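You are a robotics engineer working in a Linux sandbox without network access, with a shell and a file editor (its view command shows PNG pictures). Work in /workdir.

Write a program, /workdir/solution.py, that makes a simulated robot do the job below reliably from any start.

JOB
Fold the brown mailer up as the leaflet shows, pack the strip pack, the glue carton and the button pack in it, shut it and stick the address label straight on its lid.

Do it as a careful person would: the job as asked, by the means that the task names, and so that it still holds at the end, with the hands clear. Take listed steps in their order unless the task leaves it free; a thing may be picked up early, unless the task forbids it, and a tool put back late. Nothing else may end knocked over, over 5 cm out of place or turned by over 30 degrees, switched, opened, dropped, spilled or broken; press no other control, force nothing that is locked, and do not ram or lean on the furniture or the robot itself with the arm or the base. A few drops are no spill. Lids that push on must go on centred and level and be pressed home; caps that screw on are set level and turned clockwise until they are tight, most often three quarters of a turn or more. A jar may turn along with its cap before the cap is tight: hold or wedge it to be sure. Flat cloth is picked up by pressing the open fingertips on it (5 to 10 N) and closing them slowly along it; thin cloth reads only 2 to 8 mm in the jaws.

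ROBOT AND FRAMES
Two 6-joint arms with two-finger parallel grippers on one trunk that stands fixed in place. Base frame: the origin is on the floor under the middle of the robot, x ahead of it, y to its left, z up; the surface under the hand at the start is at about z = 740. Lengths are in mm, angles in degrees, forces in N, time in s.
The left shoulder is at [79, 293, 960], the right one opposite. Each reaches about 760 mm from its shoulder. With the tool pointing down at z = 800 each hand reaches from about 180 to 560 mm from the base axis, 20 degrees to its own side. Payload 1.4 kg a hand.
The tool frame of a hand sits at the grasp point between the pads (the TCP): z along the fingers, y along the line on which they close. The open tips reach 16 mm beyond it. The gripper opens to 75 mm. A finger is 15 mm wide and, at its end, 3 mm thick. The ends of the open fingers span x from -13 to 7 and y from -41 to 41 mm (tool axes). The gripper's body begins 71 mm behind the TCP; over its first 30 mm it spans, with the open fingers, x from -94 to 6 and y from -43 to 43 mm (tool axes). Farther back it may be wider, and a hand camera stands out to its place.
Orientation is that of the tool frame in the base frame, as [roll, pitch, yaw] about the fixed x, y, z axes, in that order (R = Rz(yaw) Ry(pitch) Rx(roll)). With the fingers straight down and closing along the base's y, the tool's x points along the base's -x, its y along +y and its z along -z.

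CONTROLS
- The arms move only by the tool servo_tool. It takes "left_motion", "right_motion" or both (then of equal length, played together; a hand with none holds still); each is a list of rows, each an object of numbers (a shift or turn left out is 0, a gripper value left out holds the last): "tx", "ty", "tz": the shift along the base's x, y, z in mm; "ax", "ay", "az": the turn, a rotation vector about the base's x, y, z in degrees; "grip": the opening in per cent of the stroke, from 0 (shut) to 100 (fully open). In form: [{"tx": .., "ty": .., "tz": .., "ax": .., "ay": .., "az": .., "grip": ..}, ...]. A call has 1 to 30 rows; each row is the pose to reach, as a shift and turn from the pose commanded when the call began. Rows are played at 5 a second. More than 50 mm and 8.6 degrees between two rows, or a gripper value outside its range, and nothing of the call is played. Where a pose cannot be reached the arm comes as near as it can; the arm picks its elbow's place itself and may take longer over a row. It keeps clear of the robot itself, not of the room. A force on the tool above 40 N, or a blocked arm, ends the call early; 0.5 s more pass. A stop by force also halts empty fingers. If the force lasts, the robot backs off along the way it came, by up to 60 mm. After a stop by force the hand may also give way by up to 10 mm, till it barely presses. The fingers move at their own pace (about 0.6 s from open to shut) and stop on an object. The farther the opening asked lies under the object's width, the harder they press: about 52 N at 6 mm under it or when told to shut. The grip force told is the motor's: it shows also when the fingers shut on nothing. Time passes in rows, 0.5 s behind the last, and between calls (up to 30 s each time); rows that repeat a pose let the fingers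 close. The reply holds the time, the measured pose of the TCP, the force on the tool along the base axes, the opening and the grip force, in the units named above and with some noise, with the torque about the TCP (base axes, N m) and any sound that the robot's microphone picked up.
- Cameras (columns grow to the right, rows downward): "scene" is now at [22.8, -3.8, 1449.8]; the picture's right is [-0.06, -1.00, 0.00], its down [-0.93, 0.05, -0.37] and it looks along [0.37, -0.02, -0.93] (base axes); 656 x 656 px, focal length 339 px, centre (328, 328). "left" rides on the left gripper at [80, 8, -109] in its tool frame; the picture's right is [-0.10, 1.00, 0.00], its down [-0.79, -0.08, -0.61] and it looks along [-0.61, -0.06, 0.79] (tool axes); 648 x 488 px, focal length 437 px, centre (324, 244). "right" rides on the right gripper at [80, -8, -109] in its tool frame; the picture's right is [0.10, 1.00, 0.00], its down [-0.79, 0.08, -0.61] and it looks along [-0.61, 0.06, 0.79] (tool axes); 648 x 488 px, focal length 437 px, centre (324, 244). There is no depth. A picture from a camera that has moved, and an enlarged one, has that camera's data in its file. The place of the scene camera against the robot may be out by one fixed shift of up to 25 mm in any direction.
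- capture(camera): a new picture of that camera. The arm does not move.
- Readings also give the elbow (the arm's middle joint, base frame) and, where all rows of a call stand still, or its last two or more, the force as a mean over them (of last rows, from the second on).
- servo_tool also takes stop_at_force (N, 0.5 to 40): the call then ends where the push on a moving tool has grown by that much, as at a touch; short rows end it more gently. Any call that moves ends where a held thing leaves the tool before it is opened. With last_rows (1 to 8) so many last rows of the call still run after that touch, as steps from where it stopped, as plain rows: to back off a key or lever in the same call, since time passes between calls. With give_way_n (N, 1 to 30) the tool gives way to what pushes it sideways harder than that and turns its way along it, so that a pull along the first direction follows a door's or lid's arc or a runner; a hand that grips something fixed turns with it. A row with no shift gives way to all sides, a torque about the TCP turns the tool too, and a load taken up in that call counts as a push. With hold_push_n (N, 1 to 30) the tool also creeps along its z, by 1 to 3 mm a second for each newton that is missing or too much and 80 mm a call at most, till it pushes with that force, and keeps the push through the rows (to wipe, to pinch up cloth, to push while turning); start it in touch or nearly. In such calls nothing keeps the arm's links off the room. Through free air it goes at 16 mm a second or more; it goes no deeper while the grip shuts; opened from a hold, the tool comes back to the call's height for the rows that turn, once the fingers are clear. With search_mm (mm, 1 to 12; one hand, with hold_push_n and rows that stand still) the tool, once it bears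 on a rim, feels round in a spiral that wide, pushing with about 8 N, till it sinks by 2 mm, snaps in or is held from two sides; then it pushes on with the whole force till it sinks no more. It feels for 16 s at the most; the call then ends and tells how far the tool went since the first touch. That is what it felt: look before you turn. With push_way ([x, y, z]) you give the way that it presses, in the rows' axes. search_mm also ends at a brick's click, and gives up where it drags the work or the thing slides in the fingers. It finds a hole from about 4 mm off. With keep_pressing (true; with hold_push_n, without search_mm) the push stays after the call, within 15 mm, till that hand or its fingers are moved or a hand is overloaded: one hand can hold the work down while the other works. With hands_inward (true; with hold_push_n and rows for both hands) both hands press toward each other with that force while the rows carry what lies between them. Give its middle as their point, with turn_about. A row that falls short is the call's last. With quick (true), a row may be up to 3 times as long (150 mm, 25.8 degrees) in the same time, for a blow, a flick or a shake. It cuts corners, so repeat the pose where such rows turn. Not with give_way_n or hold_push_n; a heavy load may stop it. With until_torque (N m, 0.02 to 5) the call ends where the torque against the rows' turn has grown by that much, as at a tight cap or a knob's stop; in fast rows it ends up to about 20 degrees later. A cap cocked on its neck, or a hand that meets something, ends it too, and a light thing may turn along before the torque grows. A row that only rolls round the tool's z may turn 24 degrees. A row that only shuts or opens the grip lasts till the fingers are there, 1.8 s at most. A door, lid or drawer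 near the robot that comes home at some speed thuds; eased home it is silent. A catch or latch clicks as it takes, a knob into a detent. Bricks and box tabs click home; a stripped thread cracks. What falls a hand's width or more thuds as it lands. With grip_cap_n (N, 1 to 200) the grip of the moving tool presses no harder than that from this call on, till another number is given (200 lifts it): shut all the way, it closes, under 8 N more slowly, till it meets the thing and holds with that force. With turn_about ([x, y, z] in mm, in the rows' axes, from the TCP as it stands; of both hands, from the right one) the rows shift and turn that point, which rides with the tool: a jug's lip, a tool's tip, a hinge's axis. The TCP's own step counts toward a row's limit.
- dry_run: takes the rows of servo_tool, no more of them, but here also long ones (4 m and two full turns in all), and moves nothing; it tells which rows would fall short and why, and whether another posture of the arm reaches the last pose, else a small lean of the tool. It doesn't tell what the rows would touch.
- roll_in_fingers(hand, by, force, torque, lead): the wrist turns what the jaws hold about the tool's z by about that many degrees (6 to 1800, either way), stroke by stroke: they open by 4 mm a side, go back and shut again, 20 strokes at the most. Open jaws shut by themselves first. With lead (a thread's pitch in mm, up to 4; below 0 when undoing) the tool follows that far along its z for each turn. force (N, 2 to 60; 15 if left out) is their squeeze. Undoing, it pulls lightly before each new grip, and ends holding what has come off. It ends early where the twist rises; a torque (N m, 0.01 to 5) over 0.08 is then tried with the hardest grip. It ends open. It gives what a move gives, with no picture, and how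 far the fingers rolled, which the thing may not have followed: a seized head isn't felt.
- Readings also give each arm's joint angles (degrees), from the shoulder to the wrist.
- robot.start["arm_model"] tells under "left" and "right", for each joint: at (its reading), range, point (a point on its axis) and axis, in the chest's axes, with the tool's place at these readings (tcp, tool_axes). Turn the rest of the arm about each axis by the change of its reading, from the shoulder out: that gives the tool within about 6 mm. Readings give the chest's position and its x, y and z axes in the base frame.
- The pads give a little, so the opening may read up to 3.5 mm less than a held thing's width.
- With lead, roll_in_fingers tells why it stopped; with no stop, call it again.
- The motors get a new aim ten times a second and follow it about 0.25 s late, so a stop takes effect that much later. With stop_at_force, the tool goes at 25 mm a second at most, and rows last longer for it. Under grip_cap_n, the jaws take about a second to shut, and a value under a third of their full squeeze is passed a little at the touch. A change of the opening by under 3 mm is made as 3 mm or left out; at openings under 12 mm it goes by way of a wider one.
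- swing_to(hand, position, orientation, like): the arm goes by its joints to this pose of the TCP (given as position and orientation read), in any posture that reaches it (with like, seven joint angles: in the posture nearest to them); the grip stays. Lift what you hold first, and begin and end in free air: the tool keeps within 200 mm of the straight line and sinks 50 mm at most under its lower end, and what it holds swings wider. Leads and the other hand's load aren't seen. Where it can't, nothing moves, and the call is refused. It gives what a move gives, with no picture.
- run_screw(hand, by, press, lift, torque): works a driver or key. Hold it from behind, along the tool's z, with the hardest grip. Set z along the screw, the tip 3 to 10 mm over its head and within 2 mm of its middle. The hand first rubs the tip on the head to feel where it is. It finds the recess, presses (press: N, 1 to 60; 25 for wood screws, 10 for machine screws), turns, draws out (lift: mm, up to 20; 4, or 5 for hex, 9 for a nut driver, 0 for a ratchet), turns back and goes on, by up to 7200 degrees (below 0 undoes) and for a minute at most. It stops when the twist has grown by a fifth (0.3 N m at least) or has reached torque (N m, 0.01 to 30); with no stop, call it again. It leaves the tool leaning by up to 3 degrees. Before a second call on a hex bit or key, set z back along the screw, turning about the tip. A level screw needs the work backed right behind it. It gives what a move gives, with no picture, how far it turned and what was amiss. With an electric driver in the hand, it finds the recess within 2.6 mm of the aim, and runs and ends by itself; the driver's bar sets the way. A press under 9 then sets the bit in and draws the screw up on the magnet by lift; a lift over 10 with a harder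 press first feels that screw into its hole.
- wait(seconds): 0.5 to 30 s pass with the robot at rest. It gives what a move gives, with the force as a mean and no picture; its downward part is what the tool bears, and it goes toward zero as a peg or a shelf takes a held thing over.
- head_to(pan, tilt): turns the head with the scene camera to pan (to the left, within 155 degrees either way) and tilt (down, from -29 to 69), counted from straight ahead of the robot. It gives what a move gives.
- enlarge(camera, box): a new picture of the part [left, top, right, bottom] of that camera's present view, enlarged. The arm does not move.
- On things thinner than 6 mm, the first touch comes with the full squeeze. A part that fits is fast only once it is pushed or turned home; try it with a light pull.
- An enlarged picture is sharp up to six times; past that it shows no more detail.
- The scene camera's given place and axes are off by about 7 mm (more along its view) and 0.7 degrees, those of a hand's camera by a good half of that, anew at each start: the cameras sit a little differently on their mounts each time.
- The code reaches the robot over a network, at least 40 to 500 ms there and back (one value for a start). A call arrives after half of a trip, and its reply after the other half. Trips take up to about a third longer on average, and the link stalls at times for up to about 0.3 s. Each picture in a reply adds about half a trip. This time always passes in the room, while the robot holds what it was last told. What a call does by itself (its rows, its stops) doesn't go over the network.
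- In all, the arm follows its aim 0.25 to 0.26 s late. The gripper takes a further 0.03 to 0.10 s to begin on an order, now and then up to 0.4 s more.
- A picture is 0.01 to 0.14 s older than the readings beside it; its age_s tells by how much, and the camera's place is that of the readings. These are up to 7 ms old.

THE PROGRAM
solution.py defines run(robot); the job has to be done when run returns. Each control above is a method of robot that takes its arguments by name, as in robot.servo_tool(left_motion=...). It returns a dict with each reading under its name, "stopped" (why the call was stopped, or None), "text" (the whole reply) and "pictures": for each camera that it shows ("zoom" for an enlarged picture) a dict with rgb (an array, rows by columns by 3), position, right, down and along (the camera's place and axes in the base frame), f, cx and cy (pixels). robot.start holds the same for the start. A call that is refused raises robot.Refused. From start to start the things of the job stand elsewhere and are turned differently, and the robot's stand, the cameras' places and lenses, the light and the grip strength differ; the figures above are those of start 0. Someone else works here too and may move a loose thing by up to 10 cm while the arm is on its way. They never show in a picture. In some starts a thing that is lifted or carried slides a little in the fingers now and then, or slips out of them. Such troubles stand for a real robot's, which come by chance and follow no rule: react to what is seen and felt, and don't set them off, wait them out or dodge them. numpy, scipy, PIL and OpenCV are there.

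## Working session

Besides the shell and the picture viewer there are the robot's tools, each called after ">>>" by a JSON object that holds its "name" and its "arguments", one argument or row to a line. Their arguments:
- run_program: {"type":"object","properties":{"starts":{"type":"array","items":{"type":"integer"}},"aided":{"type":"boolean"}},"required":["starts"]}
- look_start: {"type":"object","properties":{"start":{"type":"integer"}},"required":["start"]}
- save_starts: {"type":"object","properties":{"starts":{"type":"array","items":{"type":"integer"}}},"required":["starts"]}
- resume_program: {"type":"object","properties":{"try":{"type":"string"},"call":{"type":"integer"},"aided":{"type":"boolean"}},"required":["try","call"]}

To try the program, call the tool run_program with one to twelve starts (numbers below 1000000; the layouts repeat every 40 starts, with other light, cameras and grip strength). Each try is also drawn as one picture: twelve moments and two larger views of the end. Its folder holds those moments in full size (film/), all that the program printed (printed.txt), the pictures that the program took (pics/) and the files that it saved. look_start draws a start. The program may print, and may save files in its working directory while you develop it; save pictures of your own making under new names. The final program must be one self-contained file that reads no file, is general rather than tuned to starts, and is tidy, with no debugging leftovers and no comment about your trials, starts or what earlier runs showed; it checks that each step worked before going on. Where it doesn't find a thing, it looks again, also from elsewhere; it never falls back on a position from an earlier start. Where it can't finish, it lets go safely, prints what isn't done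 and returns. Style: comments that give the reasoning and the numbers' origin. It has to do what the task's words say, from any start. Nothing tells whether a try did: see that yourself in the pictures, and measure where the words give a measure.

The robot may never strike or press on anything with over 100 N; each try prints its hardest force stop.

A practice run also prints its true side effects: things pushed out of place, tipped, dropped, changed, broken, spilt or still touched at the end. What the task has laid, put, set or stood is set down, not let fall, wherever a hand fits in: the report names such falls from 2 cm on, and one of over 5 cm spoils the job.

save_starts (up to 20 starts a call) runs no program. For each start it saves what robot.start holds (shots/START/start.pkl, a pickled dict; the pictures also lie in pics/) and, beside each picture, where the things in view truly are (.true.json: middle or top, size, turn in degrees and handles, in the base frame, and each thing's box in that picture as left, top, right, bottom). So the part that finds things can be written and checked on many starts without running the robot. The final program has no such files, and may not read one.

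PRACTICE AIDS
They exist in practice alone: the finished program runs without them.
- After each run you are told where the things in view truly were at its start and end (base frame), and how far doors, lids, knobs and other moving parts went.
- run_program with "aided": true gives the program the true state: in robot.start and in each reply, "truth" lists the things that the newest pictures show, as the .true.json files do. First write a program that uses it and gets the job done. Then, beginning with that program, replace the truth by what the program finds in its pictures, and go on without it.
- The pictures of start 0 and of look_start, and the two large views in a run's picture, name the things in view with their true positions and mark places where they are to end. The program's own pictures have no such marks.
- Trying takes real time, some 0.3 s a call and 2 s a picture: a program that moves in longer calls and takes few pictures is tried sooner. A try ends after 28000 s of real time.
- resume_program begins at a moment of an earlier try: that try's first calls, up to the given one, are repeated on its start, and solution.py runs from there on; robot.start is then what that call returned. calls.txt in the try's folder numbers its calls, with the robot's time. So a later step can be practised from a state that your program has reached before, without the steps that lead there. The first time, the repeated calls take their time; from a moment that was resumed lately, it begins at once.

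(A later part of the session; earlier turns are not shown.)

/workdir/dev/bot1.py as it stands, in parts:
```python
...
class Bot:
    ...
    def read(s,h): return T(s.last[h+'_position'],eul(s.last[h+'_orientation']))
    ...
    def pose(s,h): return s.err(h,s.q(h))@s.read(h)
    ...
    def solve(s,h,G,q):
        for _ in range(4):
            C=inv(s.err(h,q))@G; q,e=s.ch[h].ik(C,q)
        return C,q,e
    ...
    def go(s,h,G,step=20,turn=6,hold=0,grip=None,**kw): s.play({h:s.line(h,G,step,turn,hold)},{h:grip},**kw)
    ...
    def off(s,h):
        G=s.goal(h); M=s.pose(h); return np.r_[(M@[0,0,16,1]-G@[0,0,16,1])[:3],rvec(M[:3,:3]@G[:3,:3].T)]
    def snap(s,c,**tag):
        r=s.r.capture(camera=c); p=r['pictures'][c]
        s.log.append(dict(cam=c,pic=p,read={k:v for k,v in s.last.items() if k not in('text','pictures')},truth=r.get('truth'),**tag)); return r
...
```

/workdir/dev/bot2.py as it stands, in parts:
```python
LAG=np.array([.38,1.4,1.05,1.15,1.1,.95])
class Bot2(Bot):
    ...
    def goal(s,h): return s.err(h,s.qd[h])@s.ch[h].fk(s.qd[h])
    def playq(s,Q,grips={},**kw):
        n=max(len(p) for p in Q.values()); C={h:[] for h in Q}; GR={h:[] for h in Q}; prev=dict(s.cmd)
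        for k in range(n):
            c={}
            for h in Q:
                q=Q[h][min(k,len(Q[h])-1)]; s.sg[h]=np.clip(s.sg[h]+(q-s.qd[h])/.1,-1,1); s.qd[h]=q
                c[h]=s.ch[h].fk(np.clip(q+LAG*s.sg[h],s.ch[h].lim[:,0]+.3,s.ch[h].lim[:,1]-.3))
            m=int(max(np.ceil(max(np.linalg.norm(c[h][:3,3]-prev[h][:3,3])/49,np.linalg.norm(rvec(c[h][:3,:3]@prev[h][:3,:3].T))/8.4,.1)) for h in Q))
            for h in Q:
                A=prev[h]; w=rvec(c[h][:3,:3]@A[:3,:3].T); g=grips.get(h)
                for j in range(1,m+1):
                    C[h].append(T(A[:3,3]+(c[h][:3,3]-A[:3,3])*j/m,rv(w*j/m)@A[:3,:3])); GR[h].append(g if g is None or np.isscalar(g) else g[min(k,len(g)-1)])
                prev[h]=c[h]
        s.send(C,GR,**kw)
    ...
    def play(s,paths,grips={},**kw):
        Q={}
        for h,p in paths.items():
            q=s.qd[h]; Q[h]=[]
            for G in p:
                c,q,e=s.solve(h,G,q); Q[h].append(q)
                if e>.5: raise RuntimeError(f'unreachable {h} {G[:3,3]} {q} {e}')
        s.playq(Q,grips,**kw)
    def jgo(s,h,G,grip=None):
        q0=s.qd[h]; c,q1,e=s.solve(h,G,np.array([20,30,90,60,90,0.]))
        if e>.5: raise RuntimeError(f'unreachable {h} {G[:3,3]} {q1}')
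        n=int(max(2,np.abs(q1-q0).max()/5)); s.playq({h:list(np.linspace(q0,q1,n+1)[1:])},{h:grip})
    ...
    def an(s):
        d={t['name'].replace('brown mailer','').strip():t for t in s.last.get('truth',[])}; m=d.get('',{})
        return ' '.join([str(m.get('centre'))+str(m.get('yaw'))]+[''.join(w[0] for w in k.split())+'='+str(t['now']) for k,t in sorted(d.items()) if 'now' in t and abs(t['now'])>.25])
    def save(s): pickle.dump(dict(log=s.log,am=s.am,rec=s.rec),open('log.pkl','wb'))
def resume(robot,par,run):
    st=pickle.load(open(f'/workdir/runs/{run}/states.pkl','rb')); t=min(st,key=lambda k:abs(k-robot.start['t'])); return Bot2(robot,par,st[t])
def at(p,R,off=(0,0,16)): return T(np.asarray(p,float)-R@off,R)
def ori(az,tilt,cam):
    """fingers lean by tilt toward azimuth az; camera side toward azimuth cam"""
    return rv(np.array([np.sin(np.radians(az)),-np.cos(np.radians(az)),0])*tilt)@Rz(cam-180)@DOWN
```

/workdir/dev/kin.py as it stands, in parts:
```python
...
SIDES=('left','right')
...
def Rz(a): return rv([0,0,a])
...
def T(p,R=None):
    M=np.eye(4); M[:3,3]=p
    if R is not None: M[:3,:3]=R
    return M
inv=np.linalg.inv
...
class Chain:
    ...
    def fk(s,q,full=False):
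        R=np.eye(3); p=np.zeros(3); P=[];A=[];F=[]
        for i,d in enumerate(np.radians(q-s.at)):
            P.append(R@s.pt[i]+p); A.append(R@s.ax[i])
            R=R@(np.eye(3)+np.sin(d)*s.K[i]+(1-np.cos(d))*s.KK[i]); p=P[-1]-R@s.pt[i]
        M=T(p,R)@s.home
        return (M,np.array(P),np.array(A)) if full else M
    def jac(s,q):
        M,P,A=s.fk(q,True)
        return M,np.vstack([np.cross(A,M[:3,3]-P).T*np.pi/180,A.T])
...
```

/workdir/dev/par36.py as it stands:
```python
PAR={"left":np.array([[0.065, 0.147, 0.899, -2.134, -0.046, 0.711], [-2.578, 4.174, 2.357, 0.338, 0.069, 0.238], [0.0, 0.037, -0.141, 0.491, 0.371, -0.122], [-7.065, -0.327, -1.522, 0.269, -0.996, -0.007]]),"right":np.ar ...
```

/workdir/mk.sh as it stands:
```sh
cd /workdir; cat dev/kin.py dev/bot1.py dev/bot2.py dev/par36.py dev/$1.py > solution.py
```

>>> {"name": "run_program", "arguments": {
  "starts": [36],
  "aided": true
}}

```text
start 36: the program ran to its end; ended at 72 s after 41 calls; force stops 0; side effects: ml box is still touched; picture: runs/012_start36/film.png
truly, at the start (base frame, mm): brown mailer middle [365.0, -1.0, 741.0], turned -83.0 degrees; strip pack middle [617.0, 342.0, 757.0], turned -90.0 degrees; brown mailer inside top [369.0, 0.0, 743.0], turned -83.0 degrees; glue carton middle [542.0, 343.0, 757.0], turned -90.0 degrees; button pack middle [467.0, 343.0, 757.0], turned -90.0 degrees; address label middle [374.0, -343.0, 815.0], turned -82.0 degrees; brown mailer right front ear middle [280.0, -147.0, 741.0], turned to -0.0 degrees (shut 90.0, open 0.0); brown mailer right outer wall middle [382.0, -145.0, 741.0], turned to 0.0 degrees (shut 90.0, open 0.0); brown mailer front wall middle [263.0, -13.0, 741.0], turned to 0.0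 degrees (shut 90.0, open 0.0); brown mailer right wall top middle [387.0, -184.0, 741.0], turned to 0.0 degrees (shut 90.0, open 0.0); brown mailer right inner wall middle [391.0, -223.0, 741.0], turned to 0.0 degrees (shut 90.0, open 0.0); brown mailer right back ear middle [482.0, -123.0, 741.0], turned to 0.0 degrees (shut 90.0, open 0.0); brown mailer back wall middle [467.0, 11.0, 741.0], turned to -0.0 degrees (shut 90.0, open 0.0); brown mailer left front ear middle [248.0, 121.0, 741.0], turned to -0.0 degrees (shut 90.0, open 0.0); label feeder middle [406.0, -338.0, 777.0], turned -82.0 degrees; brown mailer left outer wall middle [348.0, 143.0, 741.0], turned to 0.0 degrees (shut 90.0, open 0.0)
truly, at the end (base frame, mm): brown mailer middle [365.0, -1.0, 741.0], turned -83.0 degrees; strip pack middle [617.0, 342.0, 757.0], turned -90.0 degrees; brown mailer inside top [369.0, 0.0, 743.0], turned -83.0 degrees; glue carton middle [542.0, 343.0, 757.0], turned -90.0 degrees; button pack middle [467.0, 343.0, 757.0], turned -90.0 degrees; brown mailer left back ear middle [450.0, 146.0, 742.0], turned to 0.0 degrees (shut 90.0, open 0.0); brown mailer front wall middle [263.0, -13.0, 741.0], turned to 0.0 degrees (shut 90.0, open 0.0); brown mailer left wall top middle [343.0, 183.0, 742.0], turned to -0.3 degrees (shut 90.0, open 0.0); brown mailer back wall middle [468.0, 12.0, 741.0], turned to 0.0 degrees (shut 90.0, open 0.0); brown mailer left outer wall middle [348.0, 143.0, 742.0], turned to 0.2 degrees (shut 90.0, open 0.0); brown mailer left inner wall middle [339.0, 222.0, 742.0], turned to -0.1 degrees (shut 90.0, open 0.0); brown mailer right outer wall middle [382.0, -145.0, 741.0], turned to 0.0 degrees (shut 90.0, open 0.0); brown mailer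 left lid wing middle [554.0, 147.0, 742.0], turned to -0.0 degrees (shut 90.0, open 0.0); brown mailer right front ear middle [280.0, -147.0, 742.0], turned to 0.0 degrees (shut 90.0, open 0.0); brown mailer right back ear middle [482.0, -123.0, 742.0], turned to 0.0 degrees (shut 90.0, open 0.0); brown mailer right wall top middle [387.0, -184.0, 742.0], turned to -0.0 degrees (shut 90.0, open 0.0)
truly, parts that move: brown mailer right front ear turns from 90 (shut) to 0 (open) degrees: -0 at the start, -0 to -0 on the way, 0 at the end; brown mailer right outer wall turns from 90 (shut) to 0 (open) degrees: 0 at the start, 0 to 0 on the way, 0 at the end; brown mailer front wall turns from 90 (shut) to 0 (open) degrees: 0 at the start, 0 to 0 on the way, 0 at the end; brown mailer right wall top turns from 90 (shut) to 0 (open) degrees: 0 at the start, 0 to 0 on the way, -0 at the end; brown mailer right inner wall turns from 90 (shut) to 0 (open) degrees: 0 at the start, 0 to 0 on the way, -0 at the end; brown mailer right back ear turns from 90 (shut) to 0 (open) degrees: 0 at the start, 0 to 0 on the way, 0 at the end; brown mailer back wall turns from 90 (shut) to 0 (open) degrees: -0 at the start, -0 to -0 on the way, 0 at the end; brown mailer left front ear turns from 90 (shut) to 0 (open) degrees: -0 at the start, -0 to -0 on the way, 0 at the end
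ow=1.1
10 [ -3.2 256.7   7.7] [-1.3, 4.6, -5.0] [365.0, -1.0, 741.0]-83.0 liw=0.7 low=2.3 lwt=0.9
15 [ -3.2 256.2  12.9] [-0.6, 4.6, -5.6] [365.0, -1.0, 741.0]-83.0 liw=1.7 low=3.3 lwt=1.9
20 [ -3.1 255.9  17.4] [1.0, 3.5, -6.3] [365.0, -1.0, 741.0]-83.0 liw=2.4 low=4.5 lwt=2.7
30 [ -2.9 254.4  27.3] [-0.5, 3.2, -6.3] [365.0, -1.0, 741.0]-83.0 liw=3.5 low=7.0 lwt=3.9
40 [ -2.9 251.6  38. ] [0.2, 3.7, -5.6] [365.0, -1.0, 741.0]-83.0 liw=5.5 low=9.2 lwt=6.0
off [ -3.  273.8  42.3] [8.5, -1.1, -3.6] [365.0, -1.0, 741.0]-83.0 low=0.3 lwt=-0.3
STOP None ["left hand out of reach, approached as far as the arm can: row 3 (row 3: the arm would meet the robot's body; short by 5.0 mm and 0.0 degrees)"]
STOP None ["left hand out of reach, approached as far as the arm can: row 1 (row 1: the arm would meet the robot's body; short by 11.0 mm and 1.0 degrees)"]
push [-100.4  177.3    5.7] [1.0, 0.6, 5.9] [365.0, -1.0, 741.0]-83.0 low=0.3 lwt=-0.3
STOP None ["left hand out of reach, approached as far as the arm can: row 1 (row 1: the arm would meet the robot's body; short by 11.0 mm and 1.0 degrees)"]
5 [-100.6  177.3    5.7] [1.2, 1.4, 4.3] [365.0, -1.0, 741.0]-83.0 low=0.3 lwt=-0.3
STOP None ["left hand out of reach, approached as far as the arm can: row 1 (row 1: the arm would meet the robot's body; short by 10.0 mm and 2.0 degrees)"]
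10 [-101.1  177.2    5.1] [-0.3, 0.9, 4.4] [365.0, -1.0, 741.0]-83.0 low=0.3 lwt=-0.3
15 [-101.2  152.8   11.6] [-0.6, 1.8, -6.5] [365.0, -1.0, 741.0]-83.0 low=0.3 lwt=-0.3
20 [-101.9  153.    15.6] [-0.8, 1.7, -5.1] [365.0, -1.0, 741.0]-83.0 low=0.3 lwt=-0.3
30 [-101.7  148.7   25.3] [0.7, 2.7, -5.9] [365.0, -1.0, 741.0]-83.0 low=0.3 lwt=-0.3
40 [-102.5  140.    35.9] [0.1, 1.7, -6.4] [365.0, -1.0, 741.0]-83.0 low=0.3 lwt=-0.3
off [-101.8  178.4   43.1] [6.6, -3.8, -3.4] [365.0, -1.0, 741.0]-83.0 low=0.3 lwt=-0.3
push [ 90.4 171.5   1.7] [2.1, 11.3, 7.9] [365.0, -1.0, 741.0]-83.0 low=0.3 lwt=-0.3
5 [ 90.2 164.7   2. ] [6.4, 5.9, -1.7] [365.0, -1.0, 741.0]-83.0 lbe=0.3 lwt=-0.3
10 [ 90.2 164.6   2.2] [6.8, 5.0, -1.8] [365.0, -1.0, 741.0]-83.0 lbe=0.3 lwt=-0.3
15 [ 88.7 164.7   2.5] [5.4, 4.6, -4.3] [365.0, -1.0, 741.0]-83.0 lbe=0.3 lwt=-0.3
20 [ 86.4 160.1   6.4] [1.7, 0.5, -4.9] [365.0, -1.0, 741.0]-83.0 lwt=-0.3
30 [ 89.7 153.3  17.6] [-0.3, 0.7, -5.2] [365.0, -1.0, 741.0]-83.0 lwt=-0.3
40 [ 90.8 145.   28.8] [0.9, 1.2, -4.5] [365.0, -1.0, 741.0]-83.0 lwt=-0.3
off [ 88.2 178.7  36.8] [-0.2, -1.0, -4.1] [365.0, -1.0, 741.0]-83.0 lwt=-0.3
```

```bash
cd /workdir
cat > an5.py <<'E'
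import sys; sys.path.insert(0,'dev')
from kin import *
np.set_printoptions(precision=2,suppress=True,linewidth=200)
D=pickle.load(open('runs/012_start36/log.pkl','rb'))
ch={h:Chain(D['am'][h]) for h in SIDES}
X=[];Y=[]
for r in D['rec']:
  for h in SIDES:
    qc,q,F,Tq=r[h]; J=ch[h].jac(q)[1].copy(); J[:3]*=180/np.pi/1000
    if h=='left' or len(X)<6: X.append(np.radians(q-qc)); Y.append((J[:3].T@F,J[3:].T@Tq))
X=np.array(X);Y=np.array(Y)
for j in range(6):
    A=Y[:,:,j]; y=X[:,j]; k=np.linalg.lstsq(A,y,rcond=None)[0]; t=A.sum(1); k1=t@y/(y@y)
    print(j,1/k,np.degrees(np.std(A@k-y)),np.degrees(np.std(y)),'sum',k1,np.corrcoef(t,y)[0,1])
p=pickle.load(open('shots/36/start.pkl','rb'))['pictures']['scene']
for z in (860,893):
  for u,v in ((150,385),(560,378),(80,528),(597,519),(335,498)):
    d=p['along']+p['right']*(u-p['cx'])/p['f']+p['down']*(v-p['cy'])/p['f']; print(z,(p['position']+d*(z-p['position'][2])/d[2]).round())
E
python3 an5.py
```

```text
0 [125.49 -39.67] 0.44458763976677707 0.7302835231638054 sum 73.89944508865216 0.7714374194680983
1 [112.39  -8.92] 0.906465988394244 1.972033072759129 sum 40.74713088467682 0.8627336049212423
2 [164.54 -14.73] 0.4765165127791103 0.99772001673996 sum 50.38833754117386 0.7356804199623486
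3 [448.63   6.82] 1.20055204777709 1.7948703275267024 sum 8.440547978408144 0.31543132043079
4 [73.96 15.4 ] 1.0447270526968242 1.0359549978725164 sum 11.46270392917557 0.09280661832243266
5 [38.8  13.84] 1.061328885750611 1.208332967488274 sum 6.104222359496179 0.4704832392423611
860 [167. 338. 860.]
860 [ 164. -455.  860.]
860 [-66. 404. 860.]
860 [ -71. -441.  860.]
860 [-32. -12. 860.]
893 [159. 319. 893.]
893 [ 156. -430.  893.]
893 [-61. 381. 893.]
893 [ -66. -417.  893.]
893 [-29. -12. 893.]
```

```bash
cd /workdir; cat >> an5.py <<'E'
print()
for i in (1,4,5,6,9,11,12,27,28,29,30,32,35):
    h='right' if i<2 else 'left'
    qc,q,F,Tq=D['rec'][i][h]; J=ch[h].jac(q)[1].copy(); J[:3]*=180/np.pi/1000
    d=q-qc; W=np.linalg.solve(J.T,np.radians(d)*[80,80,80,10,10,10]); W2=np.linalg.solve(J.T,np.radians(d)*[80,80,80,40,10,10])
    print(i,d,F,Tq,J[:3].T@F+J[3:].T@Tq,W[:3])
E
python3 an5.py | tail -13
```

```text
893 [-29. -12. 893.]

1 [-0.29 -4.48 -1.    4.41  0.75 -0.3 ] [-2.4, -3.9, 15.2] [-0.31, 0.14, 0.01] [-0.45 -4.83 -1.35  0.98  0.02  0.12] [-5.79 -6.8  17.94]
4 [-0.21 -1.72 -1.08  1.97  0.82 -1.09] [-0.1, 0.8, 8.3] [0.12, 0.04, -0.1] [-0.11 -2.06 -0.86  0.51  0.04 -0.09] [1.87 1.43 9.08]
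5 [-1.1  -1.64  1.    0.31  1.75 -1.8 ] [-7.5, 5.1, 4.7] [-0.03, -0.14, -0.13] [-0.8   0.27  2.75  2.03  0.55 -0.39] [-11.84   7.19   6.04]
6 [-1.    2.07  0.98 -0.29  1.85 -1.81] [-0.9, 5.1, -5.6] [-0.07, -0.09, -0.08] [-1.27  1.69  1.26 -0.01  0.89 -0.33] [ 1.72  5.05 -9.26]
9 [-0.99  1.88  1.12 -0.46  2.03 -1.7 ] [1.0, 3.5, -6.3] [-0.03, -0.1, -0.08] [-0.95  1.46  0.53 -0.54  0.73 -0.25] [ 0.41  5.1  -8.69]
11 [-0.94  1.93  1.09 -0.36  1.97 -1.75] [0.2, 3.7, -5.6] [0.01, -0.12, -0.08] [-0.96  1.42  0.84 -0.31  0.77 -0.26] [ 1.32  4.77 -8.63]
12 [ 0.26  1.95 -0.98 -0.88  0.93  1.02] [8.5, -1.1, -3.6] [0.07, -0.09, 0.08] [-0.18 -0.52 -2.97 -2.3   0.09  0.15] [14.3  -2.55 -5.64]
27 [-0.32  2.45  1.11 -1.02  0.82 -0.25] [1.7, 0.5, -4.9] [0.12, -0.15, -0.05] [-0.37  1.31  0.04 -0.6   0.79 -0.29] [ 0.11  0.7  -9.22]
28 [-0.11  2.5   1.66 -1.09  0.64 -0.47] [-0.3, 0.7, -5.2] [0.08, -0.2, -0.09] [-0.13  1.77  0.81 -0.26  0.78 -0.38] [-4.07 -0.42 -9.56]
29 [ 0.08  2.38  1.65 -1.38  0.39 -0.32] [0.9, 1.2, -4.5] [0.06, -0.24, -0.1] [-0.49  1.3   0.29 -0.48  0.76 -0.41] [-4.4  -1.21 -9.4 ]
30 [ 0.85  2.39  1.87 -1.49  0.81  1.54] [-0.2, -1.0, -4.1] [0.08, -0.06, 0.05] [ 0.35  1.42  0.68 -0.18  0.47 -0.11] [-5.96 -5.68 -9.65]Traceback (most recent call last):
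  File "/workdir/an5.py", line 22, in <module>
    qc,q,F,Tq=D['rec'][i][h]; J=ch[h].jac(q)[1].copy(); J[:3]*=180/np.pi/1000
              ~~~~~~~~^^^
IndexError: list index out of range
```

```bash
cd /workdir
python3 - <<'E'
s=open('dev/bot2.py').read()
s=s.replace("LAG=np","KP=np.array([80,80,80,10,10,10.])\nLAG=np")
s=s.replace("def playq(s,Q,grips={},**kw):","def playq(s,Q,grips={},F={},**kw):")
s=s.replace("""                c[h]=s.ch[h].fk(np.clip(q+LAG*s.sg[h],""","""                dq=0
                if h in F:
                    f=np.array(F[h],float); f=f if f.ndim==1 else f[min(k,len(f)-1)]; M,P,A=s.ch[h].fk(q,True)
                    dq=np.degrees(np.cross(A,(M@[0,0,16,1])[:3]-P)@f/1000/KP)
                c[h]=s.ch[h].fk(np.clip(q+dq+LAG*s.sg[h],""")
open('dev/bot2.py','w').write(s)
E
cat > dev/e7.py <<'E'
def run(robot):
    b=Bot2(robot,PAR); M=T([365,-1,740],Rz(6.8)); L,R=SIDES; W=M[:3,:3]
    Rh=ori(60,25,-120)
    b.jgo(R,M@at([103,-20,60],Rh),grip=0)
    b.go(R,M@at([103,-20,2],Rh),step=6); b.go(R,b.goal(R),hold=2,F={R:[0,0,-10]}); print(b.an(),b.off(R),b.last['right_force'])
    def rep(n): print(n,(inv(M)@b.pose(L)@[*o,1])[:3],b.off(L)[:3],b.an()[22:])
    def arc(a,r): return M@at([u,v0+r*np.cos(np.radians(a)),1.4+r*np.sin(np.radians(a))-1.4*(a<5)],Rl,o)
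    def sweep(a0,a1,r0,r1,f0=0,f1=0):
        A=np.linspace(a0,a1,int(abs(a1-a0)/3)+2); 
        b.play({L:[arc(a,r) for a,r in zip(A,np.linspace(r0,r1,len(A)))]},F={L:[W@[0,-f*np.cos(np.radians(a)),-f*np.sin(np.radians(a))] for a,f in zip(A,np.linspace(f0,f1,len(A)))]})
    def start():
        b.jgo(L,M@at([u,v1+10,90],Rl,o),grip=g); b.go(L,M@at([u,v1+10,10],Rl,o),step=8); b.go(L,M@at([u,v1+10,-1],Rl,o),step=3); b.snap(L)
        b.go(L,M@at([u,v1-3,-1],Rl,o),step=3);  b.go(L,b.goal(L),hold=1,F={L:W@[0,-3,0]}); rep('push')
    g=50; o=np.array([2,g/2,16]); u,v0,v1=97,105,167; Rl=ori(-90,5,180); r=v1-v0
    start(); sweep(0,30,r-3,r-3,3,3); rep(30); sweep(30,60,r-3,r-3,3,2); rep(60)
    sweep(60,80,r-3,r-12,2,0); rep(80); b.snap(L)
    sweep(80,15,r-12,r-12); rep('back')
    a0=15
    for a in (100,130,160):
        sweep(a0,a,r-12,r-12); rep(a); a0=a-75; sweep(a,a0,r-12,r-12); rep('back')
    b.last=robot.wait(seconds=20); rep('wait')
    b.go(L,b.goal(L)@T([0,0,-60]))
    g=0; o=np.array([2,2,16]); o[1]=-2; u,v0,v1=218,97.6,161.2; Rl=ori(-90,15,180); r=v1-v0
    start(); sweep(0,30,r-3,r-3,3,3); rep(30); sweep(30,60,r-3,r-3,3,2); rep(60); b.snap(L)
    b.go(L,M@at([u,v1+20,90],Rl,o))
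    b.save()
E
sh mk.sh e7
```

```text
(no output)
```

>>> {"name": "run_program", "arguments": {
  "starts": [36],
  "aided": true
}}

```text
start 36: the program crashed; ended at 100 s after 24 calls; force stops 0; side effects: ml box back is still touched; picture: runs/013_start36/film.png
truly, at the start (base frame, mm): brown mailer middle [365.0, -1.0, 741.0], turned -83.0 degrees; strip pack middle [617.0, 342.0, 757.0], turned -90.0 degrees; brown mailer inside top [369.0, 0.0, 743.0], turned -83.0 degrees; glue carton middle [542.0, 343.0, 757.0], turned -90.0 degrees; button pack middle [467.0, 343.0, 757.0], turned -90.0 degrees; address label middle [374.0, -343.0, 815.0], turned -82.0 degrees; brown mailer right front ear middle [280.0, -147.0, 741.0], turned to -0.0 degrees (shut 90.0, open 0.0); brown mailer right outer wall middle [382.0, -145.0, 741.0], turned to 0.0 degrees (shut 90.0, open 0.0); brown mailer front wall middle [263.0, -13.0, 741.0], turned to 0.0 degrees (shut 90.0, open 0.0); brown mailer right wall top middle [387.0, -184.0, 741.0], turned to 0.0 degrees (shut 90.0, open 0.0); brown mailer right inner wall middle [391.0, -223.0, 741.0], turned to 0.0 degrees (shut 90.0, open 0.0); brown mailer right back ear middle [482.0, -123.0, 741.0], turned to 0.0 degrees (shut 90.0, open 0.0); brown mailer back wall middle [467.0, 11.0, 741.0], turned to -0.0 degrees (shut 90.0, open 0.0); brown mailer left front ear middle [248.0, 121.0, 741.0], turned to -0.0 degrees (shut 90.0, open 0.0); label feeder middle [406.0, -338.0, 777.0], turned -82.0 degrees; brown mailer left outer wall middle [348.0, 143.0, 741.0], turned to 0.0 degrees (shut 90.0, open 0.0)
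truly, at the end (base frame, mm): brown mailer middle [365.0, -3.0, 742.0], turned -83.0 degrees; strip pack middle [617.0, 342.0, 757.0], turned -90.0 degrees; brown mailer inside top [369.0, -2.0, 743.0], turned -83.0 degrees; glue carton middle [542.0, 343.0, 757.0], turned -90.0 degrees; button pack middle [467.0, 343.0, 757.0], turned -90.0 degrees; brown mailer back wall middle [468.0, 10.0, 741.0], turned to -0.0 degrees (shut 90.0, open 0.0); brown mailer right back ear middle [482.0, -125.0, 742.0], turned to 0.0 degrees (shut 90.0, open 0.0); brown mailer lid middle [568.0, 22.0, 741.0], turned to 0.0 degrees (shut 90.0, open 0.0); brown mailer left back ear middle [450.0, 143.0, 746.0], turned to 9.5 degrees (shut 90.0, open 0.0); brown mailer right lid wing middle [584.0, -102.0, 742.0], turned to 0.1 degrees (shut 90.0, open 0.0); brown mailer right outer wall middle [382.0, -147.0, 742.0], turned to 0.0 degrees (shut 90.0, open 0.0); brown mailer left outer wall middle [348.0, 141.0, 742.0], turned to 0.0 degrees (shut 90.0, open 0.0); brown mailer left lid wing middle [554.0, 145.0, 742.0], turned to 0.1 degrees (shut 90.0, open 0.0); brown mailer left wall top middle [343.0, 181.0, 742.0], turned to -0.0 degrees (shut 90.0, open 0.0); brown mailer right wall top middle [387.0, -186.0, 742.0], turned to -0.0 degrees (shut 90.0, open 0.0); brown mailer front wall middle [263.0, -15.0, 742.0], turned to -0.0 degrees (shut 90.0, open 0.0)
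truly, parts that move: brown mailer right front ear turns from 90 (shut) to 0 (open) degrees: -0 at the start, -0 to -0 on the way, -0 at the end; brown mailer right outer wall turns from 90 (shut) to 0 (open) degrees: 0 at the start, 0 to 0 on the way, 0 at the end; brown mailer front wall turns from 90 (shut) to 0 (open) degrees: 0 at the start, 0 to 0 on the way, -0 at the end; brown mailer right wall top turns from 90 (shut) to 0 (open) degrees: 0 at the start, 0 to 0 on the way, -0 at the end; brown mailer right inner wall turns from 90 (shut) to 0 (open) degrees: 0 at the start, 0 to 0 on the way, 0 at the end; brown mailer right back ear turns from 90 (shut) to 0 (open) degrees: 0 at the start, 0 to 0 on the way, 0 at the end; brown mailer back wall turns from 90 (shut) to 0 (open) degrees: -0 at the start, -0 to -0 on the way, -0 at the end; brown mailer left front ear turns from 90 (shut) to 0 (open) degrees: -0 at the start, -0 to -0 on the way, -0 at the end
[365.0, -1.0, 742.0]-83.0 [-3.8 -0.6 -2.6 -0.5  0.4  0. ] [2.6, 1.9, 13.3]
push [ 97.2 163.6   0.2] [ 0.2 -0.3  1.4] 3.0
30 [ 97.7 160.4  20.2] [  0.3   4.3 -10.9] 3.0 lbe=17.7
60 [ 94.9 132.4  44.1] [-1.9 -2.4 -8.3] 3.0 lbe=9.5
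80 [ 97.3 114.4  52. ] [0.1 0.7 1.4] 3.0 lbe=9.5
back [ 96.3 153.4  13.8] [-0.7  0.1 -0.5] 3.0 lbe=9.5
100 [96.7 98.9 51.9] [-0.7  2.5  1.2] 3.0 lbe=9.5
back [ 94.6 151.6  17.8] [-2.5  1.  -4.9] 3.0 lbe=9.5
130 [95.7 99.  55.5] [-4.4 25.7 14.5] 3.0 lbe=9.5
back [ 92.6 135.1  35.9] [-4.5  0.9 -6.7] 3.0 lbe=9.5
160 [103.3  93.2  50. ] [ 2.3 35.7 30. ] 3.0 lbe=9.5
back [ 95.3 110.9  44.5] [-1.7  1.3 -7. ] 3.0 lbe=9.5
wait [ 95.5 112.2  45.8] [-1.7  2.6 -5.6] 3.0 lbe=9.5
Traceback (most recent call last):
  File "solution.py", line 212, in run
    start(); sweep(0,30,r-3,r-3,3,3); rep(30); sweep(30,60,r-3,r-3,3,2); rep(60); b.snap(L)
    ~~~~~^^
  File "solution.py", line 200, in start
    b.jgo(L,M@at([u,v1+10,90],Rl,o),grip=g); b.go(L,M@at([u,v1+10,10],Rl,o),step=8); b.go(L,M@at([u,v1+10,-1],Rl,o),step=3); b.snap(L)
    ~~~~~^^^^^^^^^^^^^^^^^^^^^^^^^^^^^^^^^^
  File "solution.py", line 173, in jgo
    if e>.5: raise RuntimeError(f'unreachable {h} {G[:3,3]} {q1}')
             ^^^^^^^^^^^^^^^^^^^^^^^^^^^^^^^^^^^^^^^^^^^^^^^^^^^^^
RuntimeError: unreachable left [562.5 201.1 844.9] [ 5.2 82.5  3.  87.  75.  12.1]
```

```bash
cd /workdir; ls runs/013_start36/film | tr '\n' ' '; python3 - <<'E'
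from PIL import Image
import glob
f=sorted(glob.glob('runs/013_start36/film/*'))
a=[Image.open(f[i]).crop((230,90,420,230)).resize((648,488),Image.LANCZOS) for i in (7,)]+[Image.open(x) for x in sorted(glob.glob('runs/013_start36/pics/*left.png'))[1:]]
W=Image.new('RGB',(648*3,488))
for i,x in enumerate(a): W.paste(x,(648*i,0))
W.resize((1500,377)).save('v/a.png')
E
```

```text
00_0s.png 01_6s.png 02_14s.png 03_28s.png 04_34s.png 05_41s.png 06_47s.png 07_54s.png 08_63s.png 09_78s.png 10_99s.png 11_100s.png 
```

View /workdir/v/a.png

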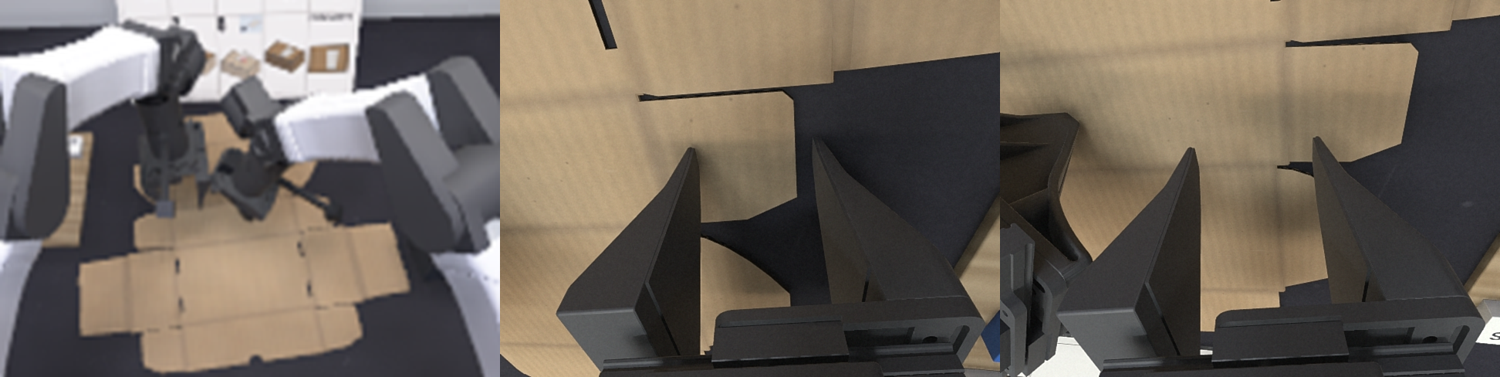

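```bash
cd /workdir; cat runs/013_start36/calls.txt | sed -n 8,14p | tr '\n' ';'; cat > dev/e8.py <<'E'
def run(robot):
    b=resume(robot,PAR,'013_start36'); M=T([365,-2,740],Rz(6.8)); L,R=SIDES; W=M[:3,:3]
    Rh=ori(90,15,180)
    b.go(R,b.goal(R)@T([0,0,-40])); b.go(R,M@at([90,-80,40],Rh))
    b.go(R,M@at([90,-80,2],Rh),step=6); b.go(R,b.goal(R),hold=2,F={R:[0,0,-10]})
    def rep(n): print(n,(inv(M)@b.pose(L)@[*o,1])[:3],b.off(L)[:3],b.an()[22:])
    def arc(a,r): return M@at([u,v0+r*np.cos(np.radians(a)),1.4+r*np.sin(np.radians(a))-1.4*(a<5)],ori(-90,max(0,45-a/2),180),o)
    def sweep(a0,a1,r0,r1):
        A=np.linspace(a0,a1,int(abs(a1-a0)/4)+2); 
        b.play({L:[arc(a,r) for a,r in zip(A,np.linspace(r0,r1,len(A)))]})
    g=0; o=np.array([2,0,16]); u,v0,v1=97,105,167; r=62
    b.go(L,arc(30,100),grip=0); b.go(L,arc(0,75),step=6); b.go(L,arc(0,55),step=3); rep('under'); b.snap(L)
    sweep(0,20,55,50); rep(20); a0=20
    for a in (45,70,100,130,160):
        sweep(a0,a,50,50); rep(a); a0=max(10,a-70); sweep(a,a0,50,50); rep('back')
    b.last=robot.wait(seconds=20); rep('wait')
    b.save()
E
sh mk.sh e8
```

```text
8 17.7 s servo_tool;9 18.9 s servo_tool;10 22.1 s servo_tool;11 25.4 s servo_tool;12 27.8 s servo_tool;13 28.1 s capture;14 33.7 s servo_tool;
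```

>>> {"name": "resume_program", "arguments": {
  "try": "013_start36",
  "call": 13,
  "aided": true
}}

```text
start 36: the program ran to its end; ended at 114 s after 20 calls; force stops 0; side effects: ml box back is still touched; ml box left back ear is still touched; picture: runs/014_start36/film.png
truly, at the start (base frame, mm): brown mailer middle [365.0, -1.0, 741.0], turned -83.0 degrees; strip pack middle [617.0, 342.0, 757.0], turned -90.0 degrees; brown mailer inside top [369.0, 0.0, 743.0], turned -83.0 degrees; glue carton middle [542.0, 343.0, 757.0], turned -90.0 degrees; button pack middle [467.0, 343.0, 757.0], turned -90.0 degrees; address label middle [374.0, -343.0, 815.0], turned -82.0 degrees; brown mailer right front ear middle [280.0, -147.0, 741.0], turned to -0.0 degrees (shut 90.0, open 0.0); brown mailer right outer wall middle [382.0, -145.0, 741.0], turned to 0.0 degrees (shut 90.0, open 0.0); brown mailer front wall middle [263.0, -13.0, 741.0], turned to 0.0 degrees (shut 90.0, open 0.0); brown mailer right wall top middle [387.0, -184.0, 741.0], turned to 0.0 degrees (shut 90.0, open 0.0); brown mailer right inner wall middle [391.0, -223.0, 741.0], turned to 0.0 degrees (shut 90.0, open 0.0); brown mailer right back ear middle [482.0, -123.0, 741.0], turned to 0.0 degrees (shut 90.0, open 0.0); brown mailer back wall middle [467.0, 11.0, 741.0], turned to -0.0 degrees (shut 90.0, open 0.0); brown mailer left front ear middle [248.0, 121.0, 741.0], turned to -0.0 degrees (shut 90.0, open 0.0); label feeder middle [406.0, -338.0, 777.0], turned -82.0 degrees; brown mailer left outer wall middle [348.0, 143.0, 741.0], turned to 0.0 degrees (shut 90.0, open 0.0)
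truly, at the end (base frame, mm): brown mailer middle [364.0, -1.0, 742.0], turned -83.0 degrees; strip pack middle [617.0, 342.0, 757.0], turned -90.0 degrees; brown mailer inside top [368.0, -1.0, 743.0], turned -83.0 degrees; glue carton middle [542.0, 343.0, 757.0], turned -90.0 degrees; button pack middle [467.0, 343.0, 757.0], turned -90.0 degrees; brown mailer left back ear middle [453.0, 114.0, 772.0], turned to 91.3 degrees (shut 90.0, open 0.0); brown mailer right back ear middle [481.0, -123.0, 742.0], turned to 0.0 degrees (shut 90.0, open 0.0); brown mailer back wall middle [467.0, 11.0, 741.0], turned to 0.0 degrees (shut 90.0, open 0.0); brown mailer right outer wall middle [381.0, -145.0, 742.0], turned to 0.0 degrees (shut 90.0, open 0.0); brown mailer left outer wall middle [347.0, 143.0, 742.0], turned to -0.0 degrees (shut 90.0, open 0.0); brown mailer right lid wing middle [583.0, -101.0, 742.0], turned to 0.1 degrees (shut 90.0, open 0.0); brown mailer left lid wing middle [553.0, 147.0, 742.0], turned to 0.0 degrees (shut 90.0, open 0.0); brown mailer right wall top middle [386.0, -185.0, 742.0], turned to -0.0 degrees (shut 90.0, open 0.0); brown mailer left wall top middle [342.0, 182.0, 742.0], turned to -0.0 degrees (shut 90.0, open 0.0); brown mailer lid middle [567.0, 23.0, 741.0], turned to 0.0 degrees (shut 90.0, open 0.0); brown mailer left inner wall middle [338.0, 221.0, 742.0], turned to 0.0 degrees (shut 90.0, open 0.0)
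truly, parts that move: brown mailer right front ear turns from 90 (shut) to 0 (open) degrees: -0 at the start, -0 to -0 on the way, -0 at the end; brown mailer right outer wall turns from 90 (shut) to 0 (open) degrees: 0 at the start, 0 to 0 on the way, 0 at the end; brown mailer front wall turns from 90 (shut) to 0 (open) degrees: 0 at the start, 0 to 0 on the way, -0 at the end; brown mailer right wall top turns from 90 (shut) to 0 (open) degrees: 0 at the start, 0 to 0 on the way, -0 at the end; brown mailer right inner wall turns from 90 (shut) to 0 (open) degrees: 0 at the start, 0 to 0 on the way, 0 at the end; brown mailer right back ear turns from 90 (shut) to 0 (open) degrees: 0 at the start, 0 to 0 on the way, 0 at the end; brown mailer back wall turns from 90 (shut) to 0 (open) degrees: -0 at the start, -0 to -0 on the way, 0 at the end; brown mailer left front ear turns from 90 (shut) to 0 (open) degrees: -0 at the start, -0 to -0 on the way, -0 at the end
under [ 97.8 162.7   1. ] [0.4 2.8 1. ] 3.0 lbe=9.5
20 [ 97.3 159.7  12.2] [-0.6  7.7 -6.3] 3.0 lbe=20.2
45 [ 98.  151.4  30.7] [-0.3 11.1 -6.1] 3.0 lbe=40.0
back [ 96.7 160.9   7.5] [-1.1  6.6 -2.6] 3.0 lbe=16.4
70 [ 97.  125.7  48.1] [-0.5  3.5 -0.3] 3.0 lbe=72.2
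back [ 93.  155.4   8.4] [-4.2  0.7 -1.7] 3.0 lbe=34.9
100 [ 96.2 102.1  51.9] [-1.5  5.7  1.3] 3.0 lbe=96.1
back [ 96.2 148.1  27. ] [-0.8 -0.3  0.6] 3.0 lbe=48.9
130 [97.  77.4 42.8] [-0.5  4.5  3.1] 3.0 lbe=124.9
back [ 92.7 131.5  38. ] [-4.4  1.  -6.7] 3.0 lbe=66.8
160 [99.1 59.5 21.5] [1.9 1.7 3.1] 3.0 lbe=156.3
back [ 95.1 109.6  44.1] [-2.4  4.3 -7.3] 3.0 lbe=92.9
wait [ 95.7 110.9  45.1] [-2.   5.7 -6.3] 3.0 lbe=91.3
```

```bash
cd /workdir && ls && cat mk.sh && wc -l dev/*
```

```text
an1.py
an3.py
an4.py
an5.py
dev
fit0.py
fit1.py
fit2.py
geo.py
mk.sh
mont.py
pics
rect.py
runs
shots
side.py
solution.py
start0
tools_list.py
v
cd /workdir; cat dev/kin.py dev/bot1.py dev/bot2.py dev/par36.py dev/$1.py > solution.py
   22 dev/bot0.py
   75 dev/bot1.py
   68 dev/bot2.py
   17 dev/e1.py
   21 dev/e2.py
   29 dev/e3.py
   14 dev/e4.py
   17 dev/e5.py
   18 dev/e6.py
   26 dev/e7.py
   17 dev/e8.py
   44 dev/kin.py
    1 dev/par36.py
  369 total
```

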